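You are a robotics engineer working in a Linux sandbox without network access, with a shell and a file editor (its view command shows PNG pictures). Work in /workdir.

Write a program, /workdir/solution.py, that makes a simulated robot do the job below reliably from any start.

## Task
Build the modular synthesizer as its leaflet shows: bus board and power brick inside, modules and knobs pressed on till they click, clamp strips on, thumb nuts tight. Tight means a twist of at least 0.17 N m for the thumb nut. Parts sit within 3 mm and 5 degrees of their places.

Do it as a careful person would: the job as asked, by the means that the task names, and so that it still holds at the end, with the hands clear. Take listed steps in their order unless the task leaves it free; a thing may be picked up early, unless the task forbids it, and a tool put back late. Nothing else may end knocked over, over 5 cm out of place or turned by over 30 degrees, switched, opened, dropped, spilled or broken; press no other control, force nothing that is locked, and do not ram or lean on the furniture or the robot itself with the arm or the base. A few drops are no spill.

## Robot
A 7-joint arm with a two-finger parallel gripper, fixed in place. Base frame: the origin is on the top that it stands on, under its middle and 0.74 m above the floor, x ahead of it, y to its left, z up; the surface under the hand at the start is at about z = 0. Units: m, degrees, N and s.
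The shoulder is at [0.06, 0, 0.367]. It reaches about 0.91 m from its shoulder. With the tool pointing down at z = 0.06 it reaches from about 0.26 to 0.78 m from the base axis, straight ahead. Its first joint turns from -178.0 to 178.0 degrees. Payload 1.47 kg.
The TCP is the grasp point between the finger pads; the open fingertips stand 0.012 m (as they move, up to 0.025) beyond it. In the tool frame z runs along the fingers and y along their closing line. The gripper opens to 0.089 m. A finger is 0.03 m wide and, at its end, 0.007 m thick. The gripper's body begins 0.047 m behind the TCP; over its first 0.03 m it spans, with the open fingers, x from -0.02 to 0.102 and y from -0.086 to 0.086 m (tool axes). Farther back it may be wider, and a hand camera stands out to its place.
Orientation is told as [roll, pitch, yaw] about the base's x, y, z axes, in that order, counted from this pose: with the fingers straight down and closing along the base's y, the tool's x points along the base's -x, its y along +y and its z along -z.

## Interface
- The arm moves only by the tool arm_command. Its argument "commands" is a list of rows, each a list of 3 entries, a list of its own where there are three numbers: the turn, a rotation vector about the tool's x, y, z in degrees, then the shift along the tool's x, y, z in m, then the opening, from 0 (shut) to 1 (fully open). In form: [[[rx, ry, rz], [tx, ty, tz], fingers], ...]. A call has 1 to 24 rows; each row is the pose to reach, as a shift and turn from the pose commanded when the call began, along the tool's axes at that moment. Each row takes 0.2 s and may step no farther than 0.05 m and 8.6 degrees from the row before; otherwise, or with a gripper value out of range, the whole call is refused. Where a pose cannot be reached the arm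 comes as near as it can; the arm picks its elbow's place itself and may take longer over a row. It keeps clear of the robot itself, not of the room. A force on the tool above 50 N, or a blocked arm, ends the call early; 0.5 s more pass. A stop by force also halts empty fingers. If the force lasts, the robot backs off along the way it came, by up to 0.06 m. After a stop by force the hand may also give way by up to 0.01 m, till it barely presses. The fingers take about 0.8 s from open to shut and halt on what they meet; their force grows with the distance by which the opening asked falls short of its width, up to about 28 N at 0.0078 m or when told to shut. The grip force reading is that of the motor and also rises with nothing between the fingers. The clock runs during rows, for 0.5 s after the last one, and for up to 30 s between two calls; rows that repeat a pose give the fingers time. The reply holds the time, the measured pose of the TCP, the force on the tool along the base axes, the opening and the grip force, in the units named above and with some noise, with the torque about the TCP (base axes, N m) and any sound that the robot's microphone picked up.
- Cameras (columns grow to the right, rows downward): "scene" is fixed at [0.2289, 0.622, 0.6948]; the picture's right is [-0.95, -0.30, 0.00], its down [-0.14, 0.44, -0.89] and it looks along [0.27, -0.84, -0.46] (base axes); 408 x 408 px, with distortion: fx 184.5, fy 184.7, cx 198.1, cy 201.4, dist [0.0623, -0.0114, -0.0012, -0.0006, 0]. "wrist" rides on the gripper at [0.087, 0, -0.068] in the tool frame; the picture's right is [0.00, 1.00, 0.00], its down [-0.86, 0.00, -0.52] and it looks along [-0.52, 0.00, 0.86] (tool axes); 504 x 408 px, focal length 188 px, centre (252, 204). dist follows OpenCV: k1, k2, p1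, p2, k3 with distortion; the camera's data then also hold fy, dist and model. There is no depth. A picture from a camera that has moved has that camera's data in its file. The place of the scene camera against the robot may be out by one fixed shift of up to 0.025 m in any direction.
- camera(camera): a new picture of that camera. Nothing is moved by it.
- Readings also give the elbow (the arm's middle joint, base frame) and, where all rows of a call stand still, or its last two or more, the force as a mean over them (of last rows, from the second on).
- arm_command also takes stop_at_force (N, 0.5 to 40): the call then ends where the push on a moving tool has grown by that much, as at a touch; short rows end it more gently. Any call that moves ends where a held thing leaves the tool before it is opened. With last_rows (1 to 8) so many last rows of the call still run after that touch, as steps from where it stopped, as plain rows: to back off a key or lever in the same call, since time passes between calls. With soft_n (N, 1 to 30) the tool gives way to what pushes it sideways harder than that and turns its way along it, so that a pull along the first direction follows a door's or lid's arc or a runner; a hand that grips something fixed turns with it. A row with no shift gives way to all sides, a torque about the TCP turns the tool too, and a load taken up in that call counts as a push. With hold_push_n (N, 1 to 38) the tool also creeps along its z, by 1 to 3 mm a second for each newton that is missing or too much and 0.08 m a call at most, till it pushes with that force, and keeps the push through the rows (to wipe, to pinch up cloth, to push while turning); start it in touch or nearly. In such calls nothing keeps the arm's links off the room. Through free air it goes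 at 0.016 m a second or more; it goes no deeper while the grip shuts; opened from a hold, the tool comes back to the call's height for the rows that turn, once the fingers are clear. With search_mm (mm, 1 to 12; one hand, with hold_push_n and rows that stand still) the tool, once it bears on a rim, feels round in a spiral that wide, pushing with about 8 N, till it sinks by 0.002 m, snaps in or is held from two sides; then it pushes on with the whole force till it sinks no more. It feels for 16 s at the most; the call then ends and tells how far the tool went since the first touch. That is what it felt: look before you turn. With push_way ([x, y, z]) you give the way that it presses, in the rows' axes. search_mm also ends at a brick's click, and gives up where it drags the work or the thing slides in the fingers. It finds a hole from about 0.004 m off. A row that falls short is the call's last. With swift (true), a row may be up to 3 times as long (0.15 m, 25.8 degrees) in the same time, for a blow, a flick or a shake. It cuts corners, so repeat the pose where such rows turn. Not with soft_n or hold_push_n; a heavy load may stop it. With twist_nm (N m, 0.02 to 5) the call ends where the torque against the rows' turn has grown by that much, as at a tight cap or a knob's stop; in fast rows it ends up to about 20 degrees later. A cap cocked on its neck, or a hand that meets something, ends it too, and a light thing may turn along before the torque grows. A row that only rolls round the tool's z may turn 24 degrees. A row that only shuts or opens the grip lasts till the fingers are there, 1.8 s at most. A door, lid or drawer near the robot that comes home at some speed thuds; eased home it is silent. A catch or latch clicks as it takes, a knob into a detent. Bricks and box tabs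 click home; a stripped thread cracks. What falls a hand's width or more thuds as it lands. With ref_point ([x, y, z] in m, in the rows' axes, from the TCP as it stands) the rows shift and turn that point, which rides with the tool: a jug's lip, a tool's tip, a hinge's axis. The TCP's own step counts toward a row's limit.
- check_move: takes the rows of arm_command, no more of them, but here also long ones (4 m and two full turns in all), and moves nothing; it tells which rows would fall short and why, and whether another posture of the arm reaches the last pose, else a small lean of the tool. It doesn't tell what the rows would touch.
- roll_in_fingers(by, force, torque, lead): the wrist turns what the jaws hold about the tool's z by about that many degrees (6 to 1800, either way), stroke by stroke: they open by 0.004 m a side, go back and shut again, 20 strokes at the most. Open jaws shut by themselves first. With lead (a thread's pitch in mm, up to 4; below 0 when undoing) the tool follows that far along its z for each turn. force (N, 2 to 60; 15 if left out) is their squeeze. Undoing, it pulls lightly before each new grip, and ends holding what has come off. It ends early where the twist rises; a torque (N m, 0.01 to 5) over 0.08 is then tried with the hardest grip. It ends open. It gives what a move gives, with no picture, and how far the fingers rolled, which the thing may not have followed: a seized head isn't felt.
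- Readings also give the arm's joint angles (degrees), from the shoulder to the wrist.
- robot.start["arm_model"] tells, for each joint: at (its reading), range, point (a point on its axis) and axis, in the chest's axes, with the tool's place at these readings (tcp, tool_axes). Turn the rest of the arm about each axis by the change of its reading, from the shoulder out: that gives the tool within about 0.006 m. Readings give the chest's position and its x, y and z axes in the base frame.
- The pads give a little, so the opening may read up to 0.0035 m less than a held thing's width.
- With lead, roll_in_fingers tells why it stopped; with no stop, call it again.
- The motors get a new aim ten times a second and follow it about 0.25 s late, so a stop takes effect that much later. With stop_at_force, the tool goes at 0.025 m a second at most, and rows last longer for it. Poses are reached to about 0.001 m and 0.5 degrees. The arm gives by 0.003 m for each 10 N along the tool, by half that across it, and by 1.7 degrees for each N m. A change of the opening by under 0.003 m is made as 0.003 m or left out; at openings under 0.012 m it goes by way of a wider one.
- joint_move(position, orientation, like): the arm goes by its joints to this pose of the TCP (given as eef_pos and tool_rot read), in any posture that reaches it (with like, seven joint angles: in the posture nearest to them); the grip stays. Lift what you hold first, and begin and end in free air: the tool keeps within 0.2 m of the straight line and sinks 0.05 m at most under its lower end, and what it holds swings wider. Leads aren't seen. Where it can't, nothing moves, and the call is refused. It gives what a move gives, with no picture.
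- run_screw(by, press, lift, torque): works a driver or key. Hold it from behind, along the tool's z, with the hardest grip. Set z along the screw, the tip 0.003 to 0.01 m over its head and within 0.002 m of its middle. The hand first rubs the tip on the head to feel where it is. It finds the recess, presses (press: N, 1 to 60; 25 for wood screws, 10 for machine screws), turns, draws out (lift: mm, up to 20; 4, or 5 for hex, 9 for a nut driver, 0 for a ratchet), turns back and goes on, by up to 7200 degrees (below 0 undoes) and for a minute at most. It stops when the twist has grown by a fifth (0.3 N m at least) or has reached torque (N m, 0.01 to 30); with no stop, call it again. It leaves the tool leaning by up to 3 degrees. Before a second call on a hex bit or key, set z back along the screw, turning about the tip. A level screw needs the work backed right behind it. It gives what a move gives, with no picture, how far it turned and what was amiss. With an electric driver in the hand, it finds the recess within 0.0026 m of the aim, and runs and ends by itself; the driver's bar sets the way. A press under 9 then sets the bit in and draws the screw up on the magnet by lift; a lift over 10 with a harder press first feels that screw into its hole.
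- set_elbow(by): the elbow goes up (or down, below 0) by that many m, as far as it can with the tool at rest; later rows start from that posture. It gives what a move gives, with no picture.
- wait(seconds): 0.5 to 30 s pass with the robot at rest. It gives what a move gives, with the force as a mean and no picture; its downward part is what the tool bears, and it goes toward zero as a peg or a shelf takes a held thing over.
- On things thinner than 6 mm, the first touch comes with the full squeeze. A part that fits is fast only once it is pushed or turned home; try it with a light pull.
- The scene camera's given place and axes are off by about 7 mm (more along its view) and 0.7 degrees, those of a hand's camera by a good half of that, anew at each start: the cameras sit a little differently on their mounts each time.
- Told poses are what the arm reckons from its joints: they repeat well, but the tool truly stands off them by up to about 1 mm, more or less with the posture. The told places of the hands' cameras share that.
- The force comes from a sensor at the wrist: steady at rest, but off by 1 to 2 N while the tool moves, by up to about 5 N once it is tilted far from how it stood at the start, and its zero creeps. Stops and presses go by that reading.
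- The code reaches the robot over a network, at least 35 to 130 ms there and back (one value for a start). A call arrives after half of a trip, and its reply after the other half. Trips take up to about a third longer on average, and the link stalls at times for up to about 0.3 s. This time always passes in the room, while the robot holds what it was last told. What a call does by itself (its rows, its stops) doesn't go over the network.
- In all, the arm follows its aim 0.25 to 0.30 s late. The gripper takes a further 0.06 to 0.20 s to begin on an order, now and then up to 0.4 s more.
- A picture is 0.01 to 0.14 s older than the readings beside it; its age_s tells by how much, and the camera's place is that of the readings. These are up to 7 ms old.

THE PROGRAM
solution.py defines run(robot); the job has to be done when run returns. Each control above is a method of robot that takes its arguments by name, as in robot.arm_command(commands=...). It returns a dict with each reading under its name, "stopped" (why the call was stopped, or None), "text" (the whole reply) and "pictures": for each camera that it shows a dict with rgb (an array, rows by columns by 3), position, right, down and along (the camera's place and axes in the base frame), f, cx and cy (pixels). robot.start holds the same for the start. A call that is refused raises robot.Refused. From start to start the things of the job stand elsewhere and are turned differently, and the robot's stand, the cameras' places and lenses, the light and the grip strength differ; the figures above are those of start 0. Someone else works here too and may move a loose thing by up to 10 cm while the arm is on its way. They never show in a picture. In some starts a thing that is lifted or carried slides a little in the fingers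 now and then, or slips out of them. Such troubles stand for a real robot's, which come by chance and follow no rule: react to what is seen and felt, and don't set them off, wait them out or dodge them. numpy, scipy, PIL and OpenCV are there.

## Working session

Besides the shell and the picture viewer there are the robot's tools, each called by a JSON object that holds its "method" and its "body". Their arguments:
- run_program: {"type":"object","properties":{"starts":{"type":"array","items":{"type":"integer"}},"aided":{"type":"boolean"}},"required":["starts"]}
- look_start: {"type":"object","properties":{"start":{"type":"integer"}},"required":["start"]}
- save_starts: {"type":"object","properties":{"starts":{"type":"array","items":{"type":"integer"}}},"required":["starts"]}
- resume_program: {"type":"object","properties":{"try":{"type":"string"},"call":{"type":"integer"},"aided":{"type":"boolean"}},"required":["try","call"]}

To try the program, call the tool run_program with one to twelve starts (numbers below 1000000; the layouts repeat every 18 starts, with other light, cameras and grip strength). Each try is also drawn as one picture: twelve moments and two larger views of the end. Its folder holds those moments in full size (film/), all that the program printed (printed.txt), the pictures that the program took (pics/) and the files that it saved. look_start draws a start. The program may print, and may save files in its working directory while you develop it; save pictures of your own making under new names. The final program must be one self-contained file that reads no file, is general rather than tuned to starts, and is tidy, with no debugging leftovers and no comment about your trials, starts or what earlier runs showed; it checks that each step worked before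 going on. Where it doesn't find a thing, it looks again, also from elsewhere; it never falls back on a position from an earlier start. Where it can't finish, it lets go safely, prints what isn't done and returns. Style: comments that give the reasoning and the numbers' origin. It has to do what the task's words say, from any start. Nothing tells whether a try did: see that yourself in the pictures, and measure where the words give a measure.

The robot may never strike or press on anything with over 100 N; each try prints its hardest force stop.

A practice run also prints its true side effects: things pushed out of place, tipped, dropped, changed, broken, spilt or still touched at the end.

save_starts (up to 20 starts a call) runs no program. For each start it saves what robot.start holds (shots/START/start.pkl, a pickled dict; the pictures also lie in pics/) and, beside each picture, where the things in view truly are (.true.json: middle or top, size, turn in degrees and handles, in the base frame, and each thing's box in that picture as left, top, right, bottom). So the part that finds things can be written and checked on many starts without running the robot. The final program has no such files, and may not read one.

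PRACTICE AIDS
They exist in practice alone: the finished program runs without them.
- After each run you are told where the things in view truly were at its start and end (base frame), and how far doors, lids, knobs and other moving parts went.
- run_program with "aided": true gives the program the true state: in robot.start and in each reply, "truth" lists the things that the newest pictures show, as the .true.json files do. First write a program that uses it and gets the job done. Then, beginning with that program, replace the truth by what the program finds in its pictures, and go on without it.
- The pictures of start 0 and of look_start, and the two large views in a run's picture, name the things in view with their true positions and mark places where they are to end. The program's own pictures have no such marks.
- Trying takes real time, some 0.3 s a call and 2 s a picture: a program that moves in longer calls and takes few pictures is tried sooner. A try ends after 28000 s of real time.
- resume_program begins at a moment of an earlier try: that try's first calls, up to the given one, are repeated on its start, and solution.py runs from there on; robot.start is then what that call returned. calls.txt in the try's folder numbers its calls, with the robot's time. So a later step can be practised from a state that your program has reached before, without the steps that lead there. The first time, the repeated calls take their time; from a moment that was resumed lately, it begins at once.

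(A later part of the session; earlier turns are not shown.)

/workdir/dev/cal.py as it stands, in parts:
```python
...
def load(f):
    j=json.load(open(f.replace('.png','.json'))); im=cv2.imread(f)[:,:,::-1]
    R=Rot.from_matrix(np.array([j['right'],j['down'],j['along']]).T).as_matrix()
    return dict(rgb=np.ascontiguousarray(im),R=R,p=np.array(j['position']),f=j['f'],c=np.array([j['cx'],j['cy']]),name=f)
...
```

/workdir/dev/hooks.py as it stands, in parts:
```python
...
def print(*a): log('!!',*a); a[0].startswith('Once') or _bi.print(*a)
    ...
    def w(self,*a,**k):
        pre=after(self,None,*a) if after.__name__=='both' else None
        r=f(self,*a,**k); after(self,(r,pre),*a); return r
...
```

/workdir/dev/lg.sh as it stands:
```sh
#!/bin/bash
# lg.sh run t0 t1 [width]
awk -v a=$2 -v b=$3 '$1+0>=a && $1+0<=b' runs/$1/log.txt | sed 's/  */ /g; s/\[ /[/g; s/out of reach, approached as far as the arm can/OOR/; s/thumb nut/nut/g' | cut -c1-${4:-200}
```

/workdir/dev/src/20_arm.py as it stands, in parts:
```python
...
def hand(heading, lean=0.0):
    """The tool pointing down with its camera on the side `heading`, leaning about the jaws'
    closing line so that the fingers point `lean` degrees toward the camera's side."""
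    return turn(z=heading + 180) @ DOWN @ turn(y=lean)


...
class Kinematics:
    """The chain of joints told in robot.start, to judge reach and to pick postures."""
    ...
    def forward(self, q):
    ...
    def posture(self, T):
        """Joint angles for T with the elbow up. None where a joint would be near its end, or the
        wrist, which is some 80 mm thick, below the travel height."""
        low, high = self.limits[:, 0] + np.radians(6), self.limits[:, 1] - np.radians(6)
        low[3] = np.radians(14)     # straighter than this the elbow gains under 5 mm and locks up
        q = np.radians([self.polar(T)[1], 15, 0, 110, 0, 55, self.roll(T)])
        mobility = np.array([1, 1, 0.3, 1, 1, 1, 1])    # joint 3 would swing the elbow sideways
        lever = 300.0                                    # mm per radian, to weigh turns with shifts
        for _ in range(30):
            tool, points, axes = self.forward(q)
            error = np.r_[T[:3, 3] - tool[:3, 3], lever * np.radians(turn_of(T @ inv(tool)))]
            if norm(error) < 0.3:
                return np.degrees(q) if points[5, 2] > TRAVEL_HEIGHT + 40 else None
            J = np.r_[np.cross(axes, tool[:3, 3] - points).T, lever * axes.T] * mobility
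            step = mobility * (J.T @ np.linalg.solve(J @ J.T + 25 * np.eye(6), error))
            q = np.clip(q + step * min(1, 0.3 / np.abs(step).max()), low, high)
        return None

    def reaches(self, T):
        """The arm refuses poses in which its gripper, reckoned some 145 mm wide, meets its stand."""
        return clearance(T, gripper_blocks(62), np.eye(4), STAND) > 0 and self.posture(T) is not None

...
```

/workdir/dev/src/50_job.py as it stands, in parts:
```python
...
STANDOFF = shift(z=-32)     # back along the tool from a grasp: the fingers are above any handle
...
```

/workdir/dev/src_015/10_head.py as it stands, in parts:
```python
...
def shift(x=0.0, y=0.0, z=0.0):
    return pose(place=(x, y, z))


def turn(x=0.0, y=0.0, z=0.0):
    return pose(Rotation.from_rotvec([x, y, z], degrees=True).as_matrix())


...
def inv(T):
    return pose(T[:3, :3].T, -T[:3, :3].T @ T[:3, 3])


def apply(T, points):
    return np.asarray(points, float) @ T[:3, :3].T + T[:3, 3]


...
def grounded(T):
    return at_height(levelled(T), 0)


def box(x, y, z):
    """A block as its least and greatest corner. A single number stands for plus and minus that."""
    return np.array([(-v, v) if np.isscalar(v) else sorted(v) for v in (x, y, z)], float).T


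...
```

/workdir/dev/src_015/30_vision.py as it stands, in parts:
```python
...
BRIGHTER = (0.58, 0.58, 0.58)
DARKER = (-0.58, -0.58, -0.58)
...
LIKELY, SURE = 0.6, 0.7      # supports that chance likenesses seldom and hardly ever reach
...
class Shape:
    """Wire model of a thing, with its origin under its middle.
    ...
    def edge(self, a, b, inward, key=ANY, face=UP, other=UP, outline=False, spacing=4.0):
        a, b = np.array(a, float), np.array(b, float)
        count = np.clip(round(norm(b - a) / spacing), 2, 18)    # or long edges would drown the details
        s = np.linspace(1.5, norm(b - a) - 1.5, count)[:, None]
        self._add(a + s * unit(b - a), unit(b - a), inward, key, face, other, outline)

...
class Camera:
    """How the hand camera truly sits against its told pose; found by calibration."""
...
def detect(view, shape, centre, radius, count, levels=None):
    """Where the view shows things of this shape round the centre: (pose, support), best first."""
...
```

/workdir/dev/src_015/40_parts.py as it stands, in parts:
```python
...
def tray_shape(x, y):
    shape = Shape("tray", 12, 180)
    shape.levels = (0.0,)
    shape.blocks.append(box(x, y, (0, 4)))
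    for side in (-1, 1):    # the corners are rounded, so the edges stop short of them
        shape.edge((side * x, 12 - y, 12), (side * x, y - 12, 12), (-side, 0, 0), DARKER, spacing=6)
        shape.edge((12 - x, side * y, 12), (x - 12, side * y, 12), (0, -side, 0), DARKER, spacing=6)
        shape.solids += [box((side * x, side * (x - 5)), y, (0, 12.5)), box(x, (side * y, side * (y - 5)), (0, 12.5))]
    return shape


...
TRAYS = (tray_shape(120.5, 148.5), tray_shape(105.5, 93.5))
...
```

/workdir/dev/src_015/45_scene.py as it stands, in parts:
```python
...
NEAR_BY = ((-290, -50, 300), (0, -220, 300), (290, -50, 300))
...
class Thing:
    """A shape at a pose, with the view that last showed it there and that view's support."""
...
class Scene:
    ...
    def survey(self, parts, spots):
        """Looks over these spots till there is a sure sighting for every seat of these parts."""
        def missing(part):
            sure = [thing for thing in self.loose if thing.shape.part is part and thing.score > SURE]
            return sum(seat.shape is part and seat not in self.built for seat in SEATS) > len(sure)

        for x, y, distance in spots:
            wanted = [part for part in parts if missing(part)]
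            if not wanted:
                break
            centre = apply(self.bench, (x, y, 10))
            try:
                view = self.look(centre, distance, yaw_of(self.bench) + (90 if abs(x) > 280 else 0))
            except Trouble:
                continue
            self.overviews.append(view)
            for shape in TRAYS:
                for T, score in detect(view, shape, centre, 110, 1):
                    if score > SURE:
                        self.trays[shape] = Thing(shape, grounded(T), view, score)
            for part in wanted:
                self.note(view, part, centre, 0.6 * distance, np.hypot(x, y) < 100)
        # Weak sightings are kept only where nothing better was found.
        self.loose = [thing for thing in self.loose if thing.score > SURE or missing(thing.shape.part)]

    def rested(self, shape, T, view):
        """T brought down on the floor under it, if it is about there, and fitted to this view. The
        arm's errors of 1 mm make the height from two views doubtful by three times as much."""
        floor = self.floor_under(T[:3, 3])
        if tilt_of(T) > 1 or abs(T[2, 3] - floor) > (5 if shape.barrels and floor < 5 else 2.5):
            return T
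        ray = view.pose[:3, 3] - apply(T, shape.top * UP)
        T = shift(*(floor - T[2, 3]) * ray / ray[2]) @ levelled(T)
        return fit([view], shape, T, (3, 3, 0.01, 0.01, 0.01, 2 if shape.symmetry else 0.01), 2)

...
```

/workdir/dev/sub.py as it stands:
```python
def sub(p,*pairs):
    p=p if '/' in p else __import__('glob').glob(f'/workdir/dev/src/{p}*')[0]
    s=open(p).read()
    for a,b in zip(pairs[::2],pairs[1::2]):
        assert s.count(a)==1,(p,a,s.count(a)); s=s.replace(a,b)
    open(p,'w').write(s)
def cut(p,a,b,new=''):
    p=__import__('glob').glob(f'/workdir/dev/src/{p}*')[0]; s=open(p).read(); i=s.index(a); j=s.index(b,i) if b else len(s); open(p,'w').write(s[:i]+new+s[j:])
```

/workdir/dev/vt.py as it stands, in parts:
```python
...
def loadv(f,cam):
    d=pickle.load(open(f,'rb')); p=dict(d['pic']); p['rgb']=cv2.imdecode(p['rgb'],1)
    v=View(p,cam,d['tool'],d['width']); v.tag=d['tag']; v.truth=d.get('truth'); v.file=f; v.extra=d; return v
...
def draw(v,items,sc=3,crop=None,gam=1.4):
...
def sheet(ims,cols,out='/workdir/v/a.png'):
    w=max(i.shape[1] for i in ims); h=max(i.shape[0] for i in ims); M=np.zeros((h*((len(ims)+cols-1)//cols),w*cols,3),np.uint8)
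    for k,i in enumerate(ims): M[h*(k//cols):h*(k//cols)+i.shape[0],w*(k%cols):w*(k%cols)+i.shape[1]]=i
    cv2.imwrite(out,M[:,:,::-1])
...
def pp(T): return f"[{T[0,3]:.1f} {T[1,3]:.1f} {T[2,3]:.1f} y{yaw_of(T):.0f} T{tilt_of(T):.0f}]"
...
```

```bash
cd /workdir && cat > /tmp/t1.py <<'EOF'
exec(open('/workdir/dev/vt.py').read())
ims=[]
for run in sorted(glob.glob('/workdir/runs/015_*'))+sorted(glob.glob('/workdir/runs/012_*')):
    run=run.split('/')[-1]; out=[]
    fs=sorted(glob.glob(f'/workdir/runs/{run}/v0*survey.pkl'))[:3]
    for f,(x,y,_) in zip(fs,NEAR_BY):
        cam=Camera(); w=loadv(f,cam); cam.error=w.extra['error']; c=apply(w.extra['case'],(x,y,10))
        for k,S in enumerate(TRAYS):
            for T,s in detect(w,S,c,110,1):
                out.append(f"{x}:{k}:{s:.2f}{pp(inv(w.extra['case'])@T)}")
                if run in('015_start51','015_start36') and x<0 and k==0: ims.append(draw(w,[(S,T)],2))
    print(run,*out)
sheet(ims,2)
EOF
python3 /tmp/t1.py
```

```text
015_start36 -290:0:0.97[-295.9 -61.7 2.1 y0 T1] -290:1:0.66[-327.4 -15.3 -4.6 y-90 T0] 0:0:0.47[-26.0 -161.2 -2.1 y-90 T0] 0:1:0.47[17.6 -166.8 -0.4 y-83 T0] 290:1:0.98[282.0 -27.2 3.1 y0 T0]
015_start37 -290:0:0.82[-297.4 -61.8 5.0 y-0 T0] -290:1:0.76[-264.3 -112.4 -7.6 y-90 T0] 0:0:0.64[-30.6 -154.8 -6.9 y-90 T1] 0:1:0.61[-69.0 -135.8 0.9 y-0 T0] 290:1:0.98[289.2 -25.6 4.6 y-0 T0]
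015_start42 -290:0:0.96[-306.2 -53.5 2.4 y-1 T0] -290:1:0.67[-335.7 -5.4 -3.1 y-91 T2] 0:0:0.50[-38.9 -160.6 -1.7 y-90 T0] 0:1:0.54[9.3 -154.1 7.9 y-87 T4] 290:1:0.95[274.9 -30.6 1.7 y-1 T0]
015_start43 -290:0:0.96[-295.2 -59.7 2.8 y0 T1] -290:1:0.68[-325.9 -14.2 -1.9 y-90 T2] 0:0:0.47[-27.1 -161.3 0.8 y-90 T0] 0:1:0.60[-51.9 -150.3 2.0 y-93 T4] 290:0:0.47[298.1 22.9 0.2 y0 T0] 290:1:0.98[285.9 -31.3 2.1 y0 T0]
015_start45 -290:0:0.95[-302.8 -46.2 3.1 y-2 T1] -290:1:0.60[-276.0 -92.3 -0.0 y-91 T0] 0:0:0.50[-44.4 -161.4 -3.7 y-93 T4] 0:1:0.59[35.7 -144.5 0.0 y-87 T4] 290:1:0.98[275.8 -32.3 4.9 y-2 T0]
015_start47 -290:0:0.98[-310.2 -52.7 3.6 y-1 T1] -290:1:0.59[-292.4 -112.7 -3.5 y-0 T0] 0:1:0.65[-23.0 -135.6 0.4 y-1 T0] 290:1:0.93[269.4 -28.2 2.5 y-1 T0]
015_start49 -290:0:0.97[-296.0 -60.5 2.2 y-0 T1] -290:1:0.66[-326.7 -15.1 -2.8 y-90 T2] 0:0:0.60[-29.7 -160.7 -2.0 y-92 T2] 0:1:0.52[-43.9 -174.9 -1.4 y-92 T0] 290:1:0.98[278.9 -23.3 3.4 y-7 T0]
015_start51 -290:0:0.67[-232.6 -61.2 3.8 y-0 T0] -290:1:0.53[-216.4 -7.3 3.3 y-0 T0] 0:0:0.45[-28.5 -159.8 -2.5 y-90 T0] 0:1:0.45[-68.8 -155.0 1.9 y0 T0] 290:1:0.98[278.7 -18.6 3.5 y-2 T0]
015_start52 -290:0:0.97[-296.1 -61.0 2.1 y-0 T1] -290:1:0.61[-327.5 -14.6 -4.5 y-90 T0] 0:0:0.49[-32.3 -154.5 -9.8 y-90 T0] 0:1:0.45[-17.9 -150.9 3.3 y-90 T0] 290:1:0.97[283.6 -28.1 1.1 y-0 T0]
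015_start53 -290:0:0.86[-298.3 -59.4 4.5 y0 T0] -290:1:0.66[-326.9 -13.3 -2.8 y-90 T2] 0:0:0.48[-28.1 -161.5 -0.9 y-90 T0] 0:1:0.58[-19.5 -149.8 2.7 y-90 T0] 290:1:0.93[283.1 -29.1 1.6 y-0 T0]
012_start0 -290:0:0.86[-299.0 -61.5 4.4 y-0 T0] -290:1:0.66[-327.6 -14.5 -3.4 y-90 T0] 0:0:0.50[-29.4 -159.2 -4.7 y-90 T0] 0:1:0.58[-70.9 -133.7 -2.5 y-0 T0] 290:1:0.93[283.5 -27.6 2.0 y-0 T0]
012_start2 -290:0:0.97[-310.1 -50.3 3.4 y-7 T1] -290:1:0.53[-301.1 -109.0 0.7 y-6 T0] 0:1:0.50[-51.0 -147.6 2.0 y-93 T4] 290:1:0.98[279.1 -19.3 4.2 y1 T0]
012_start4 -290:0:0.91[-299.8 -71.9 1.8 y-3 T0] -290:1:0.61[-283.7 -124.1 4.2 y-5 T6] 0:1:0.48[-33.3 -164.6 -1.4 y88 T3] 290:0:0.45[296.2 25.8 1.2 y0 T0] 290:1:0.98[281.8 -28.9 3.5 y0 T0]
012_start8 -290:0:0.85[-297.5 -70.3 5.0 y-0 T0] -290:1:0.63[-275.8 -134.5 -8.3 y1 T3] 0:0:0.53[-25.9 -162.2 -0.2 y-90 T0] 0:1:0.66[-50.4 -142.8 -5.4 y-89 T0] 290:0:0.49[295.1 44.2 -3.9 y-6 T0] 290:1:0.95[278.6 -7.7 2.6 y-6 T0]
```

View /workdir/v/a.png

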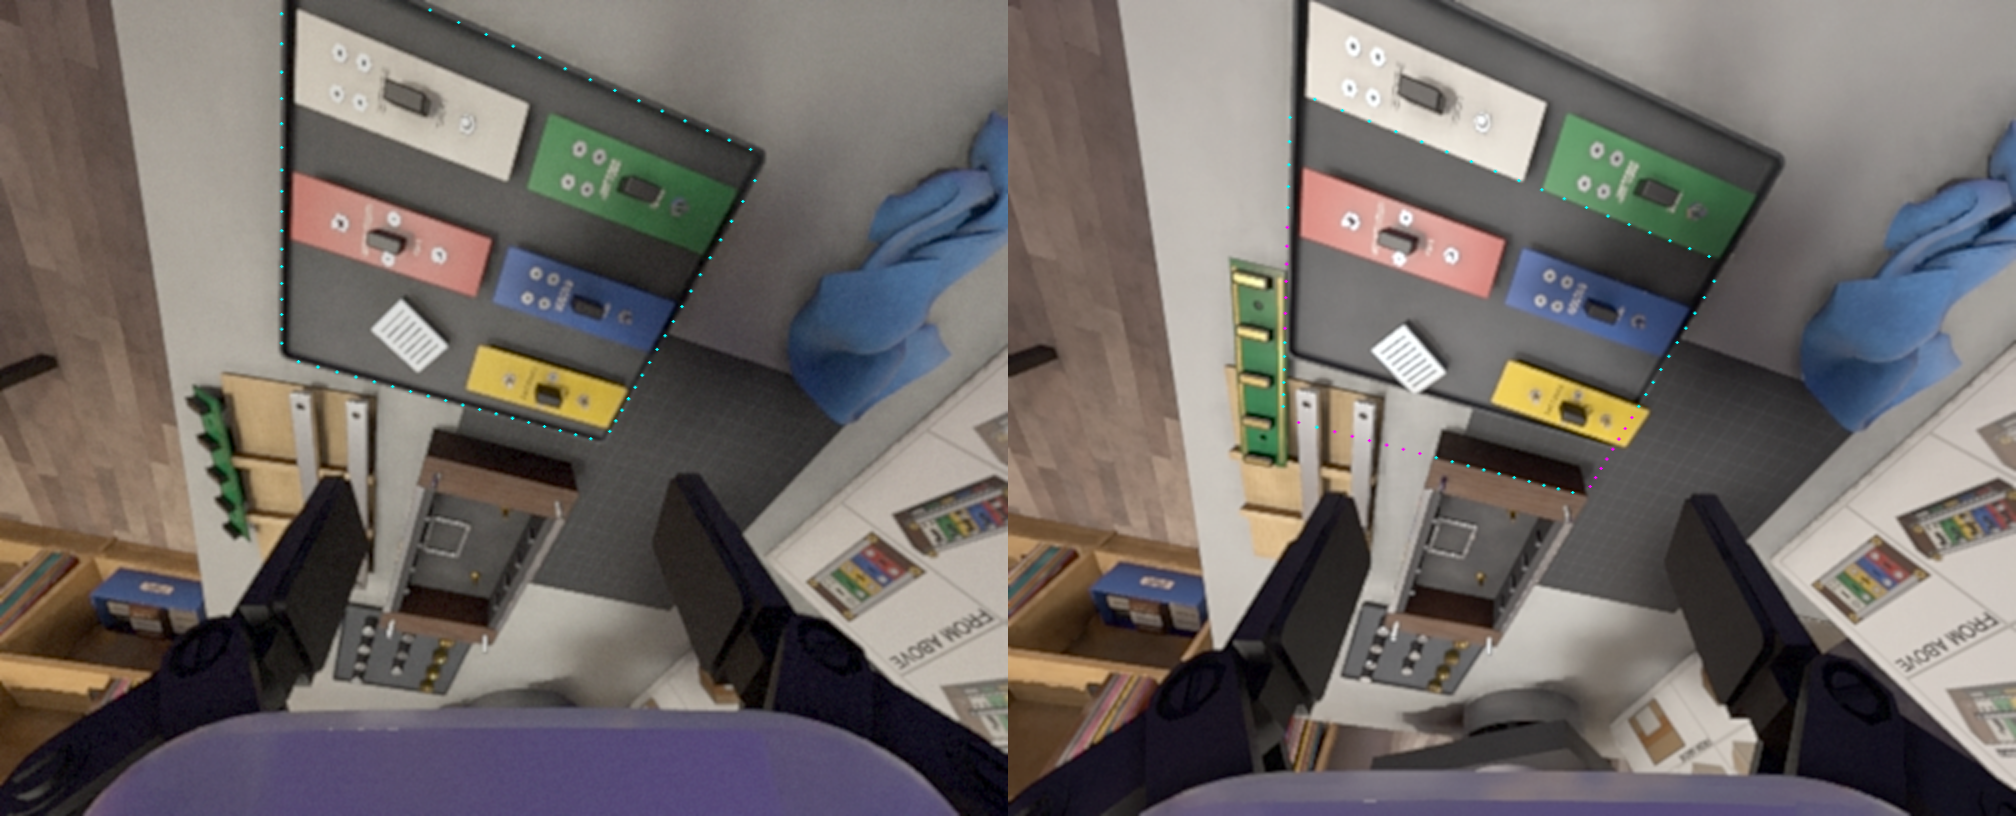

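```bash
cd /workdir && cat > /tmp/t2.py <<'EOF'
exec(open('/workdir/dev/vt.py').read())
def tray2(x,y,d):
    shape = Shape("tray", 12, 180)
    shape.levels = (0.0,)
    shape.blocks.append(box(x, y, (0, 4)))
    for side, (inset,key) in product((-1, 1),((0,DARKER),(d,BRIGHTER))):
        shape.edge((side * (x-inset), 12 - y, 12), (side * (x-inset), y - 12, 12), (-side, 0, 0), key, spacing=6)
        shape.edge((12 - x, side * (y-inset), 12), (x - 12, side * (y-inset), 12), (0, -side, 0), key, spacing=6)
    for side in (-1,1):
        shape.solids += [box((side * x, side * (x - 5)), y, (0, 12.5)), box(x, (side * y, side * (y - 5)), (0, 12.5))]
    return shape
for d in (4,5,6):
  print('d',d)
  TR=(tray2(120.5,148.5,d),tray2(105.5,93.5,d))
  for run in ('015_start36','015_start37','015_start51','015_start53','012_start8','012_start2'):
    out=[]
    fs=sorted(glob.glob(f'/workdir/runs/{run}/v0*survey.pkl'))[:3]
    for f,(x,y,_) in zip(fs,NEAR_BY):
        cam=Camera(); w=loadv(f,cam); cam.error=w.extra['error']; c=apply(w.extra['case'],(x,y,10))
        for k,S in enumerate(TR):
            for T,s in detect(w,S,c,110,2):
                out.append(f"{x}:{k}:{s:.2f}{pp(inv(w.extra['case'])@T)}")
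    print(run,*out)
EOF
python3 /tmp/t2.py
```

```text
d 4
015_start36 -290:0:0.69[-296.9 -61.9 -1.2 y0 T0] -290:1:0.52[-327.4 -17.0 -5.1 y-90 T0] 0:1:0.46[-70.6 -161.5 -5.6 y0 T0] 290:1:0.88[282.1 -27.1 1.3 y0 T0]
015_start37 -290:0:0.72[-296.3 -63.2 1.8 y0 T0] -290:1:0.50[-312.1 -7.3 -0.3 y-0 T0] 0:0:0.50[-29.5 -192.3 -7.6 y-90 T3] 0:1:0.52[-68.8 -167.1 0.6 y-0 T0] 290:1:0.87[289.1 -25.3 2.4 y-1 T0]
015_start51 -290:0:0.61[-297.2 -59.4 -1.1 y0 T0] -290:1:0.55[-324.7 -22.7 6.4 y-91 T4] 0:1:0.48[-72.5 -162.1 -4.7 y-0 T0] 290:1:0.87[278.7 -17.9 1.3 y-2 T0]
015_start53 -290:0:0.65[-296.9 -61.3 0.5 y0 T0] -290:1:0.53[-213.4 -5.4 -1.0 y0 T0] 0:0:0.48[31.5 -140.2 -8.3 y-90 T0] 0:1:0.57[-71.0 -133.1 -2.6 y-0 T0] 290:0:0.45[264.4 26.5 6.6 y-0 T0] 290:1:0.86[281.0 -29.8 2.7 y-0 T0]
012_start8 -290:0:0.57[-296.7 -72.1 1.8 y0 T0] 0:0:0.50[-25.5 -192.3 -1.9 y-90 T0] 0:1:0.60[-68.6 -155.8 -0.6 y0 T0] 290:0:0.46[266.4 49.2 5.4 y-6 T0] 290:1:0.85[278.3 -8.0 0.3 y-6 T0]
012_start2 -290:0:0.68[-312.6 -51.8 1.7 y-7 T0] -290:1:0.49[-245.3 -94.8 8.5 y-97 T3] 0:1:0.51[24.2 -142.4 -13.0 y-93 T6] 290:1:0.86[279.1 -18.8 2.4 y0 T0]
d 5
015_start36 -290:0:0.81[-296.8 -61.8 -0.2 y-0 T0] -290:1:0.60[-327.2 -16.7 -4.4 y-90 T0] 0:1:0.46[-70.2 -162.3 -3.8 y-0 T0] 290:1:0.95[281.8 -27.3 2.6 y0 T0]
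015_start37 -290:0:0.78[-295.8 -63.2 2.2 y0 T0] -290:1:0.50[-281.2 -116.8 4.0 y0 T0] 0:0:0.46[-25.7 -193.4 0.8 y-90 T0] 0:1:0.53[-68.4 -167.0 1.6 y-0 T0] 290:1:0.96[288.8 -25.7 3.9 y-0 T0]
015_start51 -290:0:0.71[-297.1 -59.5 0.0 y-0 T0] -290:1:0.60[-324.6 -21.7 9.0 y-90 T0] 0:1:0.48[-72.3 -162.3 -3.5 y-0 T0] 290:1:0.96[278.5 -18.5 3.0 y-2 T0]
015_start53 -290:0:0.79[-296.8 -60.9 1.0 y0 T0] -290:1:0.61[-327.3 -15.8 -3.0 y-90 T0] 0:0:0.46[31.5 -142.3 -5.8 y-90 T0] 0:1:0.55[-70.1 -134.8 -0.1 y-0 T0] 290:1:0.95[280.8 -30.2 4.0 y0 T0]
012_start8 -290:0:0.71[-295.7 -71.8 1.5 y-0 T0] -290:1:0.52[-313.2 -125.0 3.5 y-0 T0] 0:0:0.52[-25.3 -193.1 -0.1 y-90 T0] 0:1:0.65[-68.6 -160.3 -2.8 y2 T4] 290:0:0.48[256.6 -61.0 2.8 y-6 T0] 290:1:0.91[278.1 -8.2 2.0 y-6 T0]
012_start2 -290:0:0.74[-312.9 -51.4 2.8 y-7 T0] -290:1:0.48[-247.3 -95.9 11.8 y-97 T0] 0:1:0.49[23.9 -143.6 -11.4 y-93 T6] 290:1:0.95[278.9 -19.4 3.8 y1 T0]
d 6
015_start36 -290:0:0.84[-296.5 -61.9 1.0 y-0 T0] -290:1:0.64[-327.2 -16.4 -3.2 y-90 T0] 290:0:0.45[262.6 -84.6 10.1 y-0 T1] 290:1:0.91[282.1 -27.6 3.8 y0 T0]
015_start37 -290:0:0.80[-295.8 -63.0 2.8 y0 T0] -290:1:0.52[-281.3 -115.8 6.0 y0 T0] 0:0:0.46[-25.1 -194.3 2.8 y-90 T0] 0:1:0.52[-67.8 -167.5 3.3 y-0 T0] 290:1:0.93[289.3 -25.8 4.8 y-0 T0]
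015_start51 -290:0:0.75[-296.8 -59.7 1.1 y-0 T0] -290:1:0.58[-324.8 -21.8 10.4 y-90 T0] 0:1:0.48[-72.3 -162.4 -2.6 y-0 T0] 290:1:0.85[278.6 -18.8 4.2 y-2 T0]
015_start53 -290:0:0.75[-298.5 -60.6 2.6 y-0 T0] -290:1:0.58[-327.1 -15.8 -1.8 y-90 T0] 0:0:0.48[31.5 -143.0 -4.4 y-90 T0] 0:1:0.56[-69.3 -136.2 2.1 y-0 T0] 290:0:0.48[263.2 25.6 10.9 y0 T1] 290:1:0.95[281.3 -30.4 4.8 y0 T0]
012_start8 -290:0:0.69[-297.6 -70.8 3.7 y-0 T0] -290:1:0.54[-312.6 -123.9 6.3 y-0 T0] 0:0:0.51[-24.3 -194.0 2.4 y-90 T0] 0:1:0.58[-73.4 -159.2 -8.2 y0 T0] 290:0:0.50[256.8 -61.1 3.7 y-6 T0] 290:1:0.93[276.7 -8.4 4.7 y-6 T0]
012_start2 -290:0:0.77[-312.5 -50.9 3.4 y-7 T0] -290:1:0.57[-248.0 -93.8 13.2 y-97 T3] 0:1:0.49[-88.1 -171.7 16.8 y-3 T6] 290:1:0.92[279.3 -19.6 4.5 y1 T0]
```

```bash
cd /workdir && grep -ah "search=" runs/01*/log.txt | sed 's/.*\] //' | sed 's/[0-9.]\+/N/g' | sort | uniq -c | sort -rn | head; grep -a -B3 -A3 "search=" runs/015_start36/log.txt | cut -c1-260 | head -60; grep -a "stops so far" runs/015_start47/log.txt runs/015_start52/log.txt| cut -c1-400 | head -4
```

```text
     87 | stopped in row N: it sank and bears again, or is held from two sides
      9 the tool went since the first touch: [-N, N, -N]
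      6 the tool went since the first touch: [N, N, -N]
      3 the tool went since the first touch: [-N, -N, -N]
      2 the tool went since the first touch: [-N, N, N]
      1 | heard: snap | stopped in row N: it sank and bears again, or is held from two sides
      1 the tool went since the first touch: [N, N, N]
      1 the tool went since the first touch: [-N, -N, N]
 791.8 case True 0.75 [474.1 -164.8 0.5 y134.5 T0.3]
 794.7    #261 arm_12 [122.3 58.4 96.9 y179.7] F [0.2, -0.2, -0.2] w 24.4 [ 27   6 -45 161  17  15  11] stopped in row 10: TOUCH
 794.7 lowered True off [ 0.01 -0.23  2.88]
 808.1    #262 arm_4 hold_p=8 search=4 [120.6 58.7 83.8 y179.7 T0.7] F [1.0, -0.4, 0.6] w 23.9 [ 21  10 -37 160  28  14   3] the tool went since the first touch: [0.0007, -0.0012, -0.0119] | stopped in row 4: it sank and bears again, or is held from two sides
 809.5    #263 arm_2 [120.6 58.7 83.8 y179.7 T0.7] F [0.0, -0.3, 0.1] w 28.8 [ 21  10 -37 160  28  14   3] 
 810.5    #264 arm_2 [120.5 58.2 116.0 y179.7 T0.7] F [-0.1, -0.1, 0.0] w 28.8 [ 30  -1 -53 161  -2  20  24] 
 810.5    #265 v79 bring
runs/015_start47/log.txt:1254.7    #342 arm_18 [272.7 -68.1 111.1 y-90.6 T10.1] F [1.4, 2.2, 0.1] w 30.1 [-18  -8  50 171  63   9 -76] stops so far: 1 | stopped in row 17: the arm was blocked (arm near the robot's body)
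runs/015_start47/log.txt:1256.6    #343 arm_10 [278.3 -58.4 114.0 y-78.0 T5.6] F [0.6, 1.1, 0.0] w 30.1 [-21 -12  50 172  48  16 -76] stops so far: 2 | stopped in row 7: the arm was blocked (arm near the robot's body)
runs/015_start47/log.txt:1259.4    #345 arm_6 [292.7 -87.5 64.7 y-105.9] F [0.8, 1.3, -0.2] w 30.1 [ 10  10   9 165 -20   5   8] stops so far: 2
runs/015_start47/log.txt:1262.4    #347 arm_10 [293.4 -86.5 33.8 y-105.9] F [0.4, 1.6, 0.3] w 30.1 [ 22  19  -4 163 -25  -3  13] stops so far: 2
```

```bash
cd /workdir && dev/lg.sh 015_start47 1225 1275 260; python3 - <<'EOF'
exec(open('/workdir/dev/vt.py').read())
d=pickle.load(open('/workdir/shots/0/start.pkl','rb')); k=Kinematics(d); print(np.degrees(k.limits)); print(k.points); print(k.axes)
EOF
```

```text
1232.9 #330 arm_4 hold_p=8 search=4 [0.5 -33.1 82.6 y-89.2 T1.1] F [1.0, 1.2, 0.6] w 19.2 [-44 26 24 133 -25 24 -45] the tool went since the first touch: [-0.0012, -0.0006, 0.0] | stopped in row 4: it sank and bears again, or is held from two sides
1234.5 #331 arm_2 [0.5 -33.1 82.5 y-89.2 T1.1] F [1.0, 1.3, -0.1] w 25.3 [-44 26 24 133 -25 24 -45] 
1235.5 #332 arm_2 [1.2 -31.7 114.3 y-89.2 T1.1] F [0.6, 1.3, 0.1] w 25.3 [-47 21 29 134 -20 28 -49] 
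1235.5 #333 v93 bring
1235.5 case True 0.77 [467.0 -151.0 0.2 y136.0]
1235.5 sits knob True 0.9 [0.1 0.6 0.0 y-0.0]
1237.2 #334 arm_2 [1.3 -31.7 114.3 y-89.1 T1.0] F [0.7, 1.2, 0.1] w 0.0 [-47 21 28 134 -20 28 -49] 
1239.6 #335 arm_7 [-0.5 -33.3 94.0 y-89.1] F [0.7, 1.1, 0.8] w 0.0 [-44 25 26 132 -23 27 -47] stopped in row 7: TOUCH
1239.6 lowered True off [0.52 -0.14 -0.28]
1241.6 #336 arm_7 hold_p=15 [-0.6 -33.6 93.7 y-89.0] F [-4.2, 2.1, 16.5] w 0.0 [-44 25 26 132 -23 27 -46] 
1243.6 #337 arm_7 hold_p=23 [-0.8 -33.8 93.5 y-89.0] F [-6.5, 2.9, 21.7] w 0.0 [-44 25 26 132 -23 27 -47] 
1245.6 #338 arm_7 hold_p=30 [-0.8 -33.8 92.6 y-89.0] F [-9.5, 3.3, 29.3] w 0.0 [-44 25 25 132 -24 27 -46] heard: snap
1246.5 #339 arm_1 [-0.3 -33.7 120.3 y-89.1] F [0.7, 0.8, 0.3] w 0.0 [-47 20 29 133 -19 30 -50] 
1246.5 === done knob [0. -33. 52.] real 1911 cpu 35
1246.5 === install knob [0. 33. 52.] real 1911 cpu 35
1250.4 #340 arm_16 [244.1 -17.2 98.2 y-11.5 T0.4] F [0.5, 0.8, 0.5] w 0.0 [-33 -8 48 173 25 14 -134] 
1250.4 #341 v94 locate
1250.4 confirm kno True 9 [0.99, 0.97] [293.6 -32.2 3.9 y-136.0] moved [2.1 0. ]
1250.4 take kno tool on part [-1.4 0.0 31.7 y-0.0 T10.0] open 30 tool [277.0 75.0 35.7 y45.0 T10.0]
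1254.7 #342 arm_18 [272.7 -68.1 111.1 y-90.6 T10.1] F [1.4, 2.2, 0.1] w 30.1 [-18 -8 50 171 63 9 -76] stops so far: 1 | stopped in row 17: the arm was blocked (arm near the robot's body)
1254.7 !! Once more: the hand did not get over the knob.
1256.6 #343 arm_10 [278.3 -58.4 114.0 y-78.0 T5.6] F [0.6, 1.1, 0.0] w 30.1 [-21 -12 50 172 48 16 -76] stops so far: 2 | stopped in row 7: the arm was blocked (arm near the robot's body)
1256.6 #344 v95 locate
1256.6 confirm kno True 9 [0.98, 0.98] [292.8 -86.8 3.7 y-136.0] moved [2. 0.]
1256.6 take kno tool on part [0.0 -0.0 29.5 y-0.0] open 30 tool [316.4 114.7 33.5 y30.0]
1259.4 #345 arm_6 [292.7 -87.5 64.7 y-105.9] F [0.8, 1.3, -0.2] w 30.1 [10 10 9 165 -20 5 8] stops so far: 2
1259.4 #346 v96 take
1259.4 confirm kno True 95 [0.95, 0.91] [293.1 -86.5 3.7 y-106.0] moved [0.4 0. ]
1262.4 #347 arm_10 [293.4 -86.5 33.8 y-105.9] F [0.4, 1.6, 0.3] w 30.1 [22 19 -4 163 -25 -3 13] stops so far: 2
1263.8 #348 arm_2 [293.4 -86.5 33.8 y-105.9] F [0.5, 1.6, 0.5] w 19.2 [22 19 -4 163 -25 -3 13] stops so far: 2
1268.0 #349 arm_18 [-0.1 33.8 117.4 y-90.3] F [0.4, 0.8, 0.2] w 19.2 [-37 15 11 139 -6 27 -66] stops so far: 2
1268.0 #350 v97 aim_at
1268.0 load knob [0.77, 0.92] [-0.36 0.14 -0.11] [-0.01 0.19 0. ]
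1268.0 case True 0.76 [467.0 -151.1 0.4 y136.0]
1272.4 #351 arm_16 [0.2 33.7 82.4 y-90.2] F [0.2, 1.1, 0.6] w 19.2 [-35 21 9 138 -9 21 -64] stops so far: 2 | stopped in row 15: TOUCH
1272.4 lowered True off [-0.64 -0.63 -0.59]
1273.6 #352 arm_2 [0.2 33.7 82.3 y-90.2] F [0.5, 0.7, -0.1] w 25.3 [-35 21 9 138 -9 21 -64] stops so far: 2
1274.6 #353 arm_2 [0.4 33.5 115.1 y-90.3] F [0.4, 1.0, 0.0] w 25.3 [-37 15 11 139 -6 26 -66] stops so far: 2
1274.6 #354 v98 bring
1274.6 case True 0.78 [467.1 -151.3 0.3 y136.0]
1274.6 sits knob True 0.98 [-0.3 0.2 -0.0 y-0.0 T0.3]
[[-175.  175.]
 [-116.  118.]
 [-175.  175.]
 [  -3.  181.]
 [-175.  175.]
 [ -95.  178.]
 [-175.  175.]]
[[  60.      0.11  366.9 ]
 [  60.      0.11  366.9 ]
 [  94.8    -6.68  657.8 ]
 [ 136.41  -38.07  652.1 ]
 [ 390.35 -236.42  512.3 ]
 [ 390.35 -236.42  512.3 ]
 [ 449.66 -284.21  415.4 ]]
[[ 0.    0.    1.  ]
 [ 0.19  0.98  0.  ]
 [ 0.12 -0.02  0.99]
 [ 0.6   0.8  -0.05]
 [ 0.63 -0.51 -0.59]
 [ 0.63  0.78  0.  ]
 [ 0.    0.   -1.  ]]
```

```bash
cd /workdir && cat > /tmp/k1.py <<'EOF'
exec(open('/workdir/dev/vt.py').read())
d=pickle.load(open('/workdir/shots/11/start.pkl','rb')); k=Kinematics(d)
for lean in (0,10,-10,-18):
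  for hd in (45,30,90,135,-45):
    T=shift(277,75,35.7)@hand(hd,lean)
    print(lean,hd,k.posture(T),k.posture(T@STANDOFF),k.posture(shift(z=80)@T),k.reaches(T))
print(apply(shift(467,-151)@turn(z=136),(272.7,-68.1,111)), apply(shift(467,-151)@turn(z=136),(293.6,-32.2,3)))
for q in ([-18,-8,50,171,63,9,-76],[-33,-8,48,173,25,14,-134],[10,10,9,165,-20,5,8]):
    T,P,A=k.forward(np.radians(q)); print(pp(T),P[[3,4,6]].round())
EOF
python3 /tmp/k1.py; grep -ah "out of reach, appr\|blocked" runs/01[2-5]*/log.txt | sed 's/  */ /g' | cut -c1-330 | head -20
```

```text
0 45 [ 19.02  16.45   0.05 172.98   0.06  -9.43 -25.97] None None True
0 30 [ 19.02  16.45   0.05 172.98   0.06  -9.43 -10.97] None None True
0 90 [ 19.03  16.45   0.05 172.98   0.06  -9.43 -70.97] None None True
0 135 [  19.02   16.45    0.05  172.98    0.06   -9.43 -115.97] None None True
0 -45 [ 19.01  16.45   0.05 172.98   0.06  -9.43  64.02] None None True
10 45 [  24.26   19.12    1.18  156.17  147.86    5.55 -167.37] [  41.1     8.53   -8.53  164.01  123.67    4.04 -135.66] None True
10 30 None None None False
10 90 None [  27.35    5.49   -0.55  168.55   81.21    9.08 -143.92] None False
10 135 None [  19.88    5.02    0.28  168.68   41.05   13.84 -155.37] [  16.08  -12.19   -0.59  172.37   19.76   26.12 -137.72] False
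10 -45 [  14.17   17.62   -3.4   159.81 -112.53    7.86  168.35] [  9.22   5.81   0.97 168.12 -87.77   8.29 142.51] None True
-10 45 [ 19.12  15.35  -3.18 165.58 -27.     8.79  -1.96] [ 19.8    5.66  -0.21 167.15 -14.86  16.77 -10.8 ] [ 20.91  -9.95   0.21 169.31  -7.98  30.03 -16.64] True
-10 30 [ 19.11  15.2   -1.41 165.94 -11.43   8.81  -0.81] [ 19.45   5.83  -0.08 166.81  -6.05  17.28  -4.69] [ 19.88  -9.55   0.08 168.78  -3.36  30.67  -6.99] True
-10 90 [ 16.73  16.33  -4.72 163.1  -72.04   8.88  -5.82] [ 17.46   4.97  -0.27 168.88 -46.61  13.16 -26.68] [ 21.89 -12.72   0.69 173.12 -21.8   25.06 -47.21] True
-10 135 [  14.18   17.62   -3.39  159.81 -112.54    7.86  -11.62] [  9.22   5.81   0.97 168.13 -87.78   8.3  -37.46] None True
-10 -45 [ 20.74  16.15   4.95 163.55  65.55   8.85   5.03] [ 19.87   5.03   0.28 168.67  41.04  13.84  24.63] [ 16.07 -12.18  -0.59 172.36  19.76  26.12  42.27] True
-18 45 [ 21.45  16.99  -0.73 160.01 -20.45  20.69  -4.  ] [ 23.08   9.62  -0.09 160.02 -14.3   27.87  -8.33] [ 23.18  -4.39   0.22 162.75 -10.39  38.92 -12.5 ] True
-18 30 [ 20.14  17.13  -0.3  159.63  -8.42  21.18  -1.82] [ 20.83  10.02  -0.04 159.24  -5.89  28.65  -3.58] [ 20.86  -3.83   0.09 161.93  -4.33  39.76  -5.28] True
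-18 90 [ 22.71  16.4   -1.71 161.54 -62.56  18.4   -6.68] [ 25.92   7.11  -0.08 164.79 -46.1   22.68 -19.22] [ 27.03  -9.03   0.85 168.89 -30.31  32.46 -34.68] True
-18 135 [  20.05   16.25   -0.75  161.87 -110.41   17.06   -5.5 ] [ 19.39   5.27   1.07 168.1  -93.55  16.45 -21.94] None True
-18 -45 [ 15.29  16.46   1.63 161.38  55.53  18.72   6.67] [ 12.08   7.55   0.1  163.97  40.33  23.64  18.01] [ 11.18  -8.1   -0.72 167.68  27.03  33.83  31.19] True
[318.14  87.42 111.  ] [278.17  76.11   3.  ]
[315.6 87.5 111.4 y46 T170] [[ 65.  41. 662.]
 [218.  96. 350.]
 [296.  70. 259.]]
[302.2 28.6 98.5 y124 T180] [[ 76.  36. 662.]
 [229.  42. 346.]
 [303.  29. 248.]]
[319.1 116.8 66.0 y31 T180] [[159.  26. 646.]
 [258.  69. 312.]
 [318. 117. 216.]]
5225.9 #1575 arm_24 [74.5 -54.3 156.8 y139.8 T18.9] F [0.6, -0.9, -0.5] w 26.0 [ 62 43 -87 147 -93 -48 176] out of reach, approached as far as the arm can: row 18 (row 18: joint 7 at its end (1 is at the shoulder); short by 0.001 m and 4.0 degrees)
5228.0 #1577 arm_8 [74.4 -52.5 167.0 y138.3 T21.1] F [0.6, -0.8, -0.6] w 26.0 [ 64 35 -90 150 -95 -42 175] out of reach, approached as far as the arm can: row 1 (row 1: joint 7 at its end (1 is at the shoulder); short by 0.001 m and 4.0 degrees)
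5235.8 #1579 arm_12 [73.5 -53.4 165.8 y138.3 T20.6] F [0.1, -1.2, -0.2] w 26.0 [ 64 49 -91 149 -90 -54 175] out of reach, approached as far as the arm can: row 1 (row 1: joint 7 at its end (1 is at the shoulder); short by 0.008 m and 5.0 degrees)
3229.2 #1161 arm_2 [9.3 144.0 141.8 y-66.3 T30.0] F [0.8, 0.3, 0.7] w 30.0 [-175 9 80 151 -176 1 53] out of reach, approached as far as the arm can: row 2 (row 2: joint 1, 5 at its end (1 is at the shoulder); short by 0.034 m and 0.0 degrees)
3232.9 #1162 arm_16 [-121.2 138.4 125.5 y-118.9 T24.9] F [0.9, 0.3, 0.4] w 30.0 [ -75 81 -42 36 -148 -94 113] out of reach, approached as far as the arm can: row 13 (row 13: joint 6 at its end (1 is at the shoulder); short by 0.003 m and 1.0 degrees)
5697.8 #1717 arm_2 [11.3 138.8 139.1 y-64.2 T30.0] F [0.6, -0.4, -0.1] w 30.0 [-175 10 81 151 -175 1 49] out of reach, approached as far as the arm can: row 2 (row 2: joint 1, 5 at its end (1 is at the shoulder); short by 0.035 m and 0.0 degrees)
1282.3 #340 arm_18 [276.3 -73.9 113.2 y-91.3 T10.0] F [-0.6, -0.6, -0.9] w 29.9 [-98 32 90 168 -78 24 22] out of reach, approached as far as the arm can: row 16 (row 16: the arm would meet the robot's body; short by 0.032 m and 0.0 degrees)
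 713.2 #219 arm_13 [297.8 22.5 68.9 y132.7 T9.9] F [0.0, -0.1, 1.4] w 34.8 [ 100 -8 -124 181 -47 -3 113] out of reach, approached as far as the arm can: row 12 (row 12: the arm would meet the robot's body; short by 0.004 m and 0.0 degrees)
1274.7 #345 arm_18 [279.0 -69.8 111.8 y-91.8 T9.4] F [-0.4, -0.4, 2.5] w 30.0 [-97 28 90 168 -76 21 20] out of reach, approached as far as the arm can: row 16 (row 16: the arm would meet the robot's body; short by 0.032 m and 0.0 degrees)
1254.7 #342 arm_18 [272.7 -68.1 111.1 y-90.6 T10.1] F [1.4, 2.2, 0.1] w 30.1 [-18 -8 50 171 63 9 -76] stops so far: 1 | stopped in row 17: the arm was blocked (arm near the robot's body)
1256.6 #343 arm_10 [278.3 -58.4 114.0 y-78.0 T5.6] F [0.6, 1.1, 0.0] w 30.1 [-21 -12 50 172 48 16 -76] stops so far: 2 | stopped in row 7: the arm was blocked (arm near the robot's body)
 917.5 #244 arm_12 [300.5 26.6 68.1 y134.3 T10.3] F [-0.3, 0.7, 0.4] w 34.8 [ 102 -8 -125 181 -46 -4 114] out of reach, approached as far as the arm can: row 11 (row 11: the arm would meet the robot's body; short by 0.005 m and 0.0 degrees)
1281.4 #346 arm_18 [287.1 -64.5 111.1 y-89.5 T10.4] F [0.5, 1.2, 1.1] w 30.0 [-17 -7 48 171 64 9 -76] stops so far: 1 | stopped in row 17: the arm was blocked (arm near the robot's body)
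```

```bash
cd /workdir && cat /tmp/p2.py
```

```text
exec(open('/workdir/dev/vt.py').read())
v=getv('011_start18',3); mount=inv(v.extra['tool'])@v.pose
for s in range(18):
    d=pickle.load(open(f'shots/{s}/start.pkl','rb')); B=Builder(type('R',(),dict(start=d))); sc=B.scene; tr=truth(s); C=tr['synthesizer'][0]; sc.case=Thing(CASE,C); sc.bench=C; sc.mount=mount
    got=[]; B.arm.travel=lambda T: got.append(T); sc.snap=lambda: None
    key={'bus board':'bus','power brick':'power','clamp strip':'clamp'}
    for S in dict.fromkeys(x.shape for x in SEATS):
        if S.symmetry: sc.loose+=[Thing(S,T) for T in tr.get(key.get(S.name,S.name.split()[0]),[])]
    if 'thumb' not in tr: print(s,'no nuts'); continue
    N=min(tr['thumb'],key=lambda T:norm((T-C)[:2,3])); N=shift(*N[:3,3])@turn(z=yaw_of(N))
    sc.loose+=[Thing(NUT,N@shift(50*k)) for k in range(4)]+[Thing(KNOB,N@shift(50*k,-55)) for k in range(3)]+[Thing(KNOB,N@shift(50*k,-110)) for k in range(4)]
    sc.trays={0:Thing(TRAYS[1],at_height(N@shift(75,-55),0)),1:Thing(TRAYS[0],at_height(tr['red'][0]@shift(-2,72),0))}
    o=[]; t0=time.time()
    for x,y in ALL_ROUND:
        try: sc.look(apply(C,(x,y,10)),300,yaw_of(C)+(90 if abs(x)>280 else 0))
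        except Trouble: o.append('NOLOOK')
    for seat in SEATS:
        L=[t for t in sc.loose if t.shape is seat.shape]
        if L:
            t=min(L,key=lambda t:norm(t.centre-sc.seat_pose(seat)[:3,3]))
            try: sc.look(t.centre,max(150,1.4*t.shape.radius))
            except Trouble: o.append('NOLOOK')
            p=next(B.plans(t,seat),None); sc.loose.remove(t)
            if p is None: o.append(seat.shape.name[:3]+':NONE')
            else: o.append(f"{seat.shape.name[0]}{180-tilt_of(p[1].tool):.0f}"+('t' if p[1].opening-p[1].width<10 else '')+(':PARK' if p[2] is None else ''))
            if seat.finish:
                try: B.upright_over(sc.seat_pose(seat,5),grasp_of(NUT.holds[0],0,8).tool,32)
                except Trouble: o.append('NOFIN')
        sc.set_built(sc.built+[seat])
    print(s,np.round(C[:2,3]),np.round(N[:2,3]),round(time.time()-t0),' '.join(o))
```

```bash
cd /workdir && cat > /tmp/e2.py <<'EOF'
exec(open('/workdir/dev/sub.py').read())
sub('20','''        low[3] = np.radians(14)     # straighter than this the elbow gains under 5 mm and locks up
''','''        # Straighter than 14 degrees the elbow gains under 5 mm and locks up; folded beyond 168 it
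        # swings aside. The wrist cannot flip over on a straight way, so joint 5 keeps to one side.
        low[3:5], high[3:5] = np.radians([14, -100]), np.radians([168, 100])
''')
sub('40','''    for side in (-1, 1):    # the corners are rounded, so the edges stop short of them
        shape.edge((side * x, 12 - y, 12), (side * x, y - 12, 12), (-side, 0, 0), DARKER, spacing=6)
        shape.edge((12 - x, side * y, 12), (x - 12, side * y, 12), (0, -side, 0), DARKER, spacing=6)
''','''    for side in (-1, 1):    # the corners are rounded, so the rim's edges stop short of them
        for inset, key in ((0, DARKER), (5.5, BRIGHTER)):
            a, b = side * (x - inset), side * (y - inset)
            shape.edge((a, 12 - y, 12), (a, y - 12, 12), (-side, 0, 0), key, spacing=6)
            shape.edge((12 - x, b, 12), (x - 12, b, 12), (0, -side, 0), key, spacing=6)
''')
sub('45','''                for T, score in detect(view, shape, centre, 110, 1):
                    if score > SURE:
                        self.trays[shape] = Thing(shape, grounded(T), view, score)
''','''                for T, score in detect(view, shape, centre, 110, 2)[:1]:
                    if score > max(LIKELY, self.trays[shape].score - 0.1 if shape in self.trays else 0):
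                        self.trays[shape] = Thing(shape, grounded(T), view, score)
''','(5 if shape.barrels and floor < 5 else 2.5)','(8 if shape.barrels and floor < 5 else 2.5)')
EOF
python3 /tmp/e2.py; sed -i 's/for x,y in ALL_ROUND/for x,y,_ in ALL_ROUND/' /tmp/p2.py; cp /tmp/p2.py dev/p2.py; time python3 /tmp/p2.py
```

```text
0 [ 474. -163.] [309. -33.] 7 b0 p0 r18 b10 y0 g25:PARK w39:PARK c0 c0 t10 t18 t18 t25 k10 k10 k10 k0 k10 k0 k10
1 [ 474. -163.] [301. -31.] 6 b0 p0 r18 b10 y0 g25:PARK w39:PARK c0 c0 t10 t18 t25 t25 k10 k10 k10 k0 k10 k0 k10
2 [ 440. -121.] [274.   2.] 7 b0 p0 r10 b0 y0 g10 w32:PARK c0 c0 t25 t18 t25 NOFIN t25t k10 k10 k10 k0 k18 k10 k10
3 [ 474. -163.] [308. -35.] 7 b0 p18 r18 b10 y0 g25:PARK w39:PARK c0 c0 t10 t18 t25 t25 k10 k10 k10 k0 k10 k0 k10
4 [ 220. -350.] [ 195. -142.] 8 b0 p0 r0 b0 y0 g10 w25:PARK c0 c0 t18t t25 t32t NOFIN t32 k10 k10 k18 k10 k18 k10 k10
5 [ 474. -163.] [294. -40.] 7 b0 p0 r18 b0 y0 g25:PARK w39:PARK c0 c0 t18 t18 t25 t25 k10 k10 k10 k0 k18 k0 k10
6 [ 470. -155.] [309. -33.] 7 b0 p0 r18 b10 y0 g25:PARK w39:PARK c0 c0 t10 t18 t18 t25 k10 k10 k10 k0 k10 k0 k10
7 [ 220. -350.] [ 195. -142.] 8 b0 p0 r0 b0 y0 g10 w18:PARK c0 c0 t18t t25 t32t NOFIN t32 k10 k10 k18 k10 k18 k10 k10
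8 [ 220. -400.] [ 167. -191.] 7 b0 p0 r10 b0 y0 g18 w39:PARK c0 c0 t18t t25 t25 t32t k10 k10 k10 k10 k18 k10 k10
9 [ 474. -155.] [309. -33.] 6 b0 p0 r18 b10 y0 g25:PARK w39:PARK c0 c0 t10 t18 t18 t25 k10 k10 k10 k0 k10 k0 k10
10 [ 226. -339.] [ 195. -142.] 8 b0 p25t r0 b0 y0 g10 w18:PARK c0 c0 t18t t25 t32t NOFIN t32 k10 k10 k18 k10 k18 k10 k10
11 [ 467. -150.] [309. -33.] 6 b0 p0 r18 b10 y0 g25:PARK w39:PARK c0t c0 t10 t18 t18 t25 k10 k10 k10 k0 k10 k0 k10
12 [ 220. -350.] [ 195. -142.] 7 b0 p0 r0 b0 y0 g10 w18:PARK c0 c0 t18t t25 t32t NOFIN t32 k10 k10 k18 k10 k18 k10 k10
13 [ 474. -163.] [296. -39.] 7 b0 p0 r18 b10 y0 g25:PARK w39:PARK c0 c0 t18 t18 t25 t25 k10 k10 k10 k0 k10 k0 k10
14 [ 220. -350.] [ 195. -142.] 7 b0 p0 r0 b0 y0 g10 w18:PARK c0 c0 t18t t25 t32t NOFIN t32 k10 k10 k18 k10 k18 k10 k10
15 [ 474. -163.] [299. -43.] 7 b0 p0 r18 b10 y0 g25:PARK w39:PARK c0 c0 t18 t18 t25 t25 k10 k10 k10 k0 k10 k0 k10
16 [ 474. -163.] [309. -33.] 7 b0 p0 r18 b10 y0 g25:PARK w39:PARK c0 c0 t10 t18 t18 t25 k10 k10 k10 k0 k10 k0 k10
17 [ 474. -163.] [309. -33.] 7 b0 p0 r18 b10 y0 g25:PARK w39:PARK c0 c0 t10 t18 t18 t25 k10 k10 k10 k0 k10 k0 k10
real	2m6.119s
user	2m5.846s
sys	0m0.144s
```

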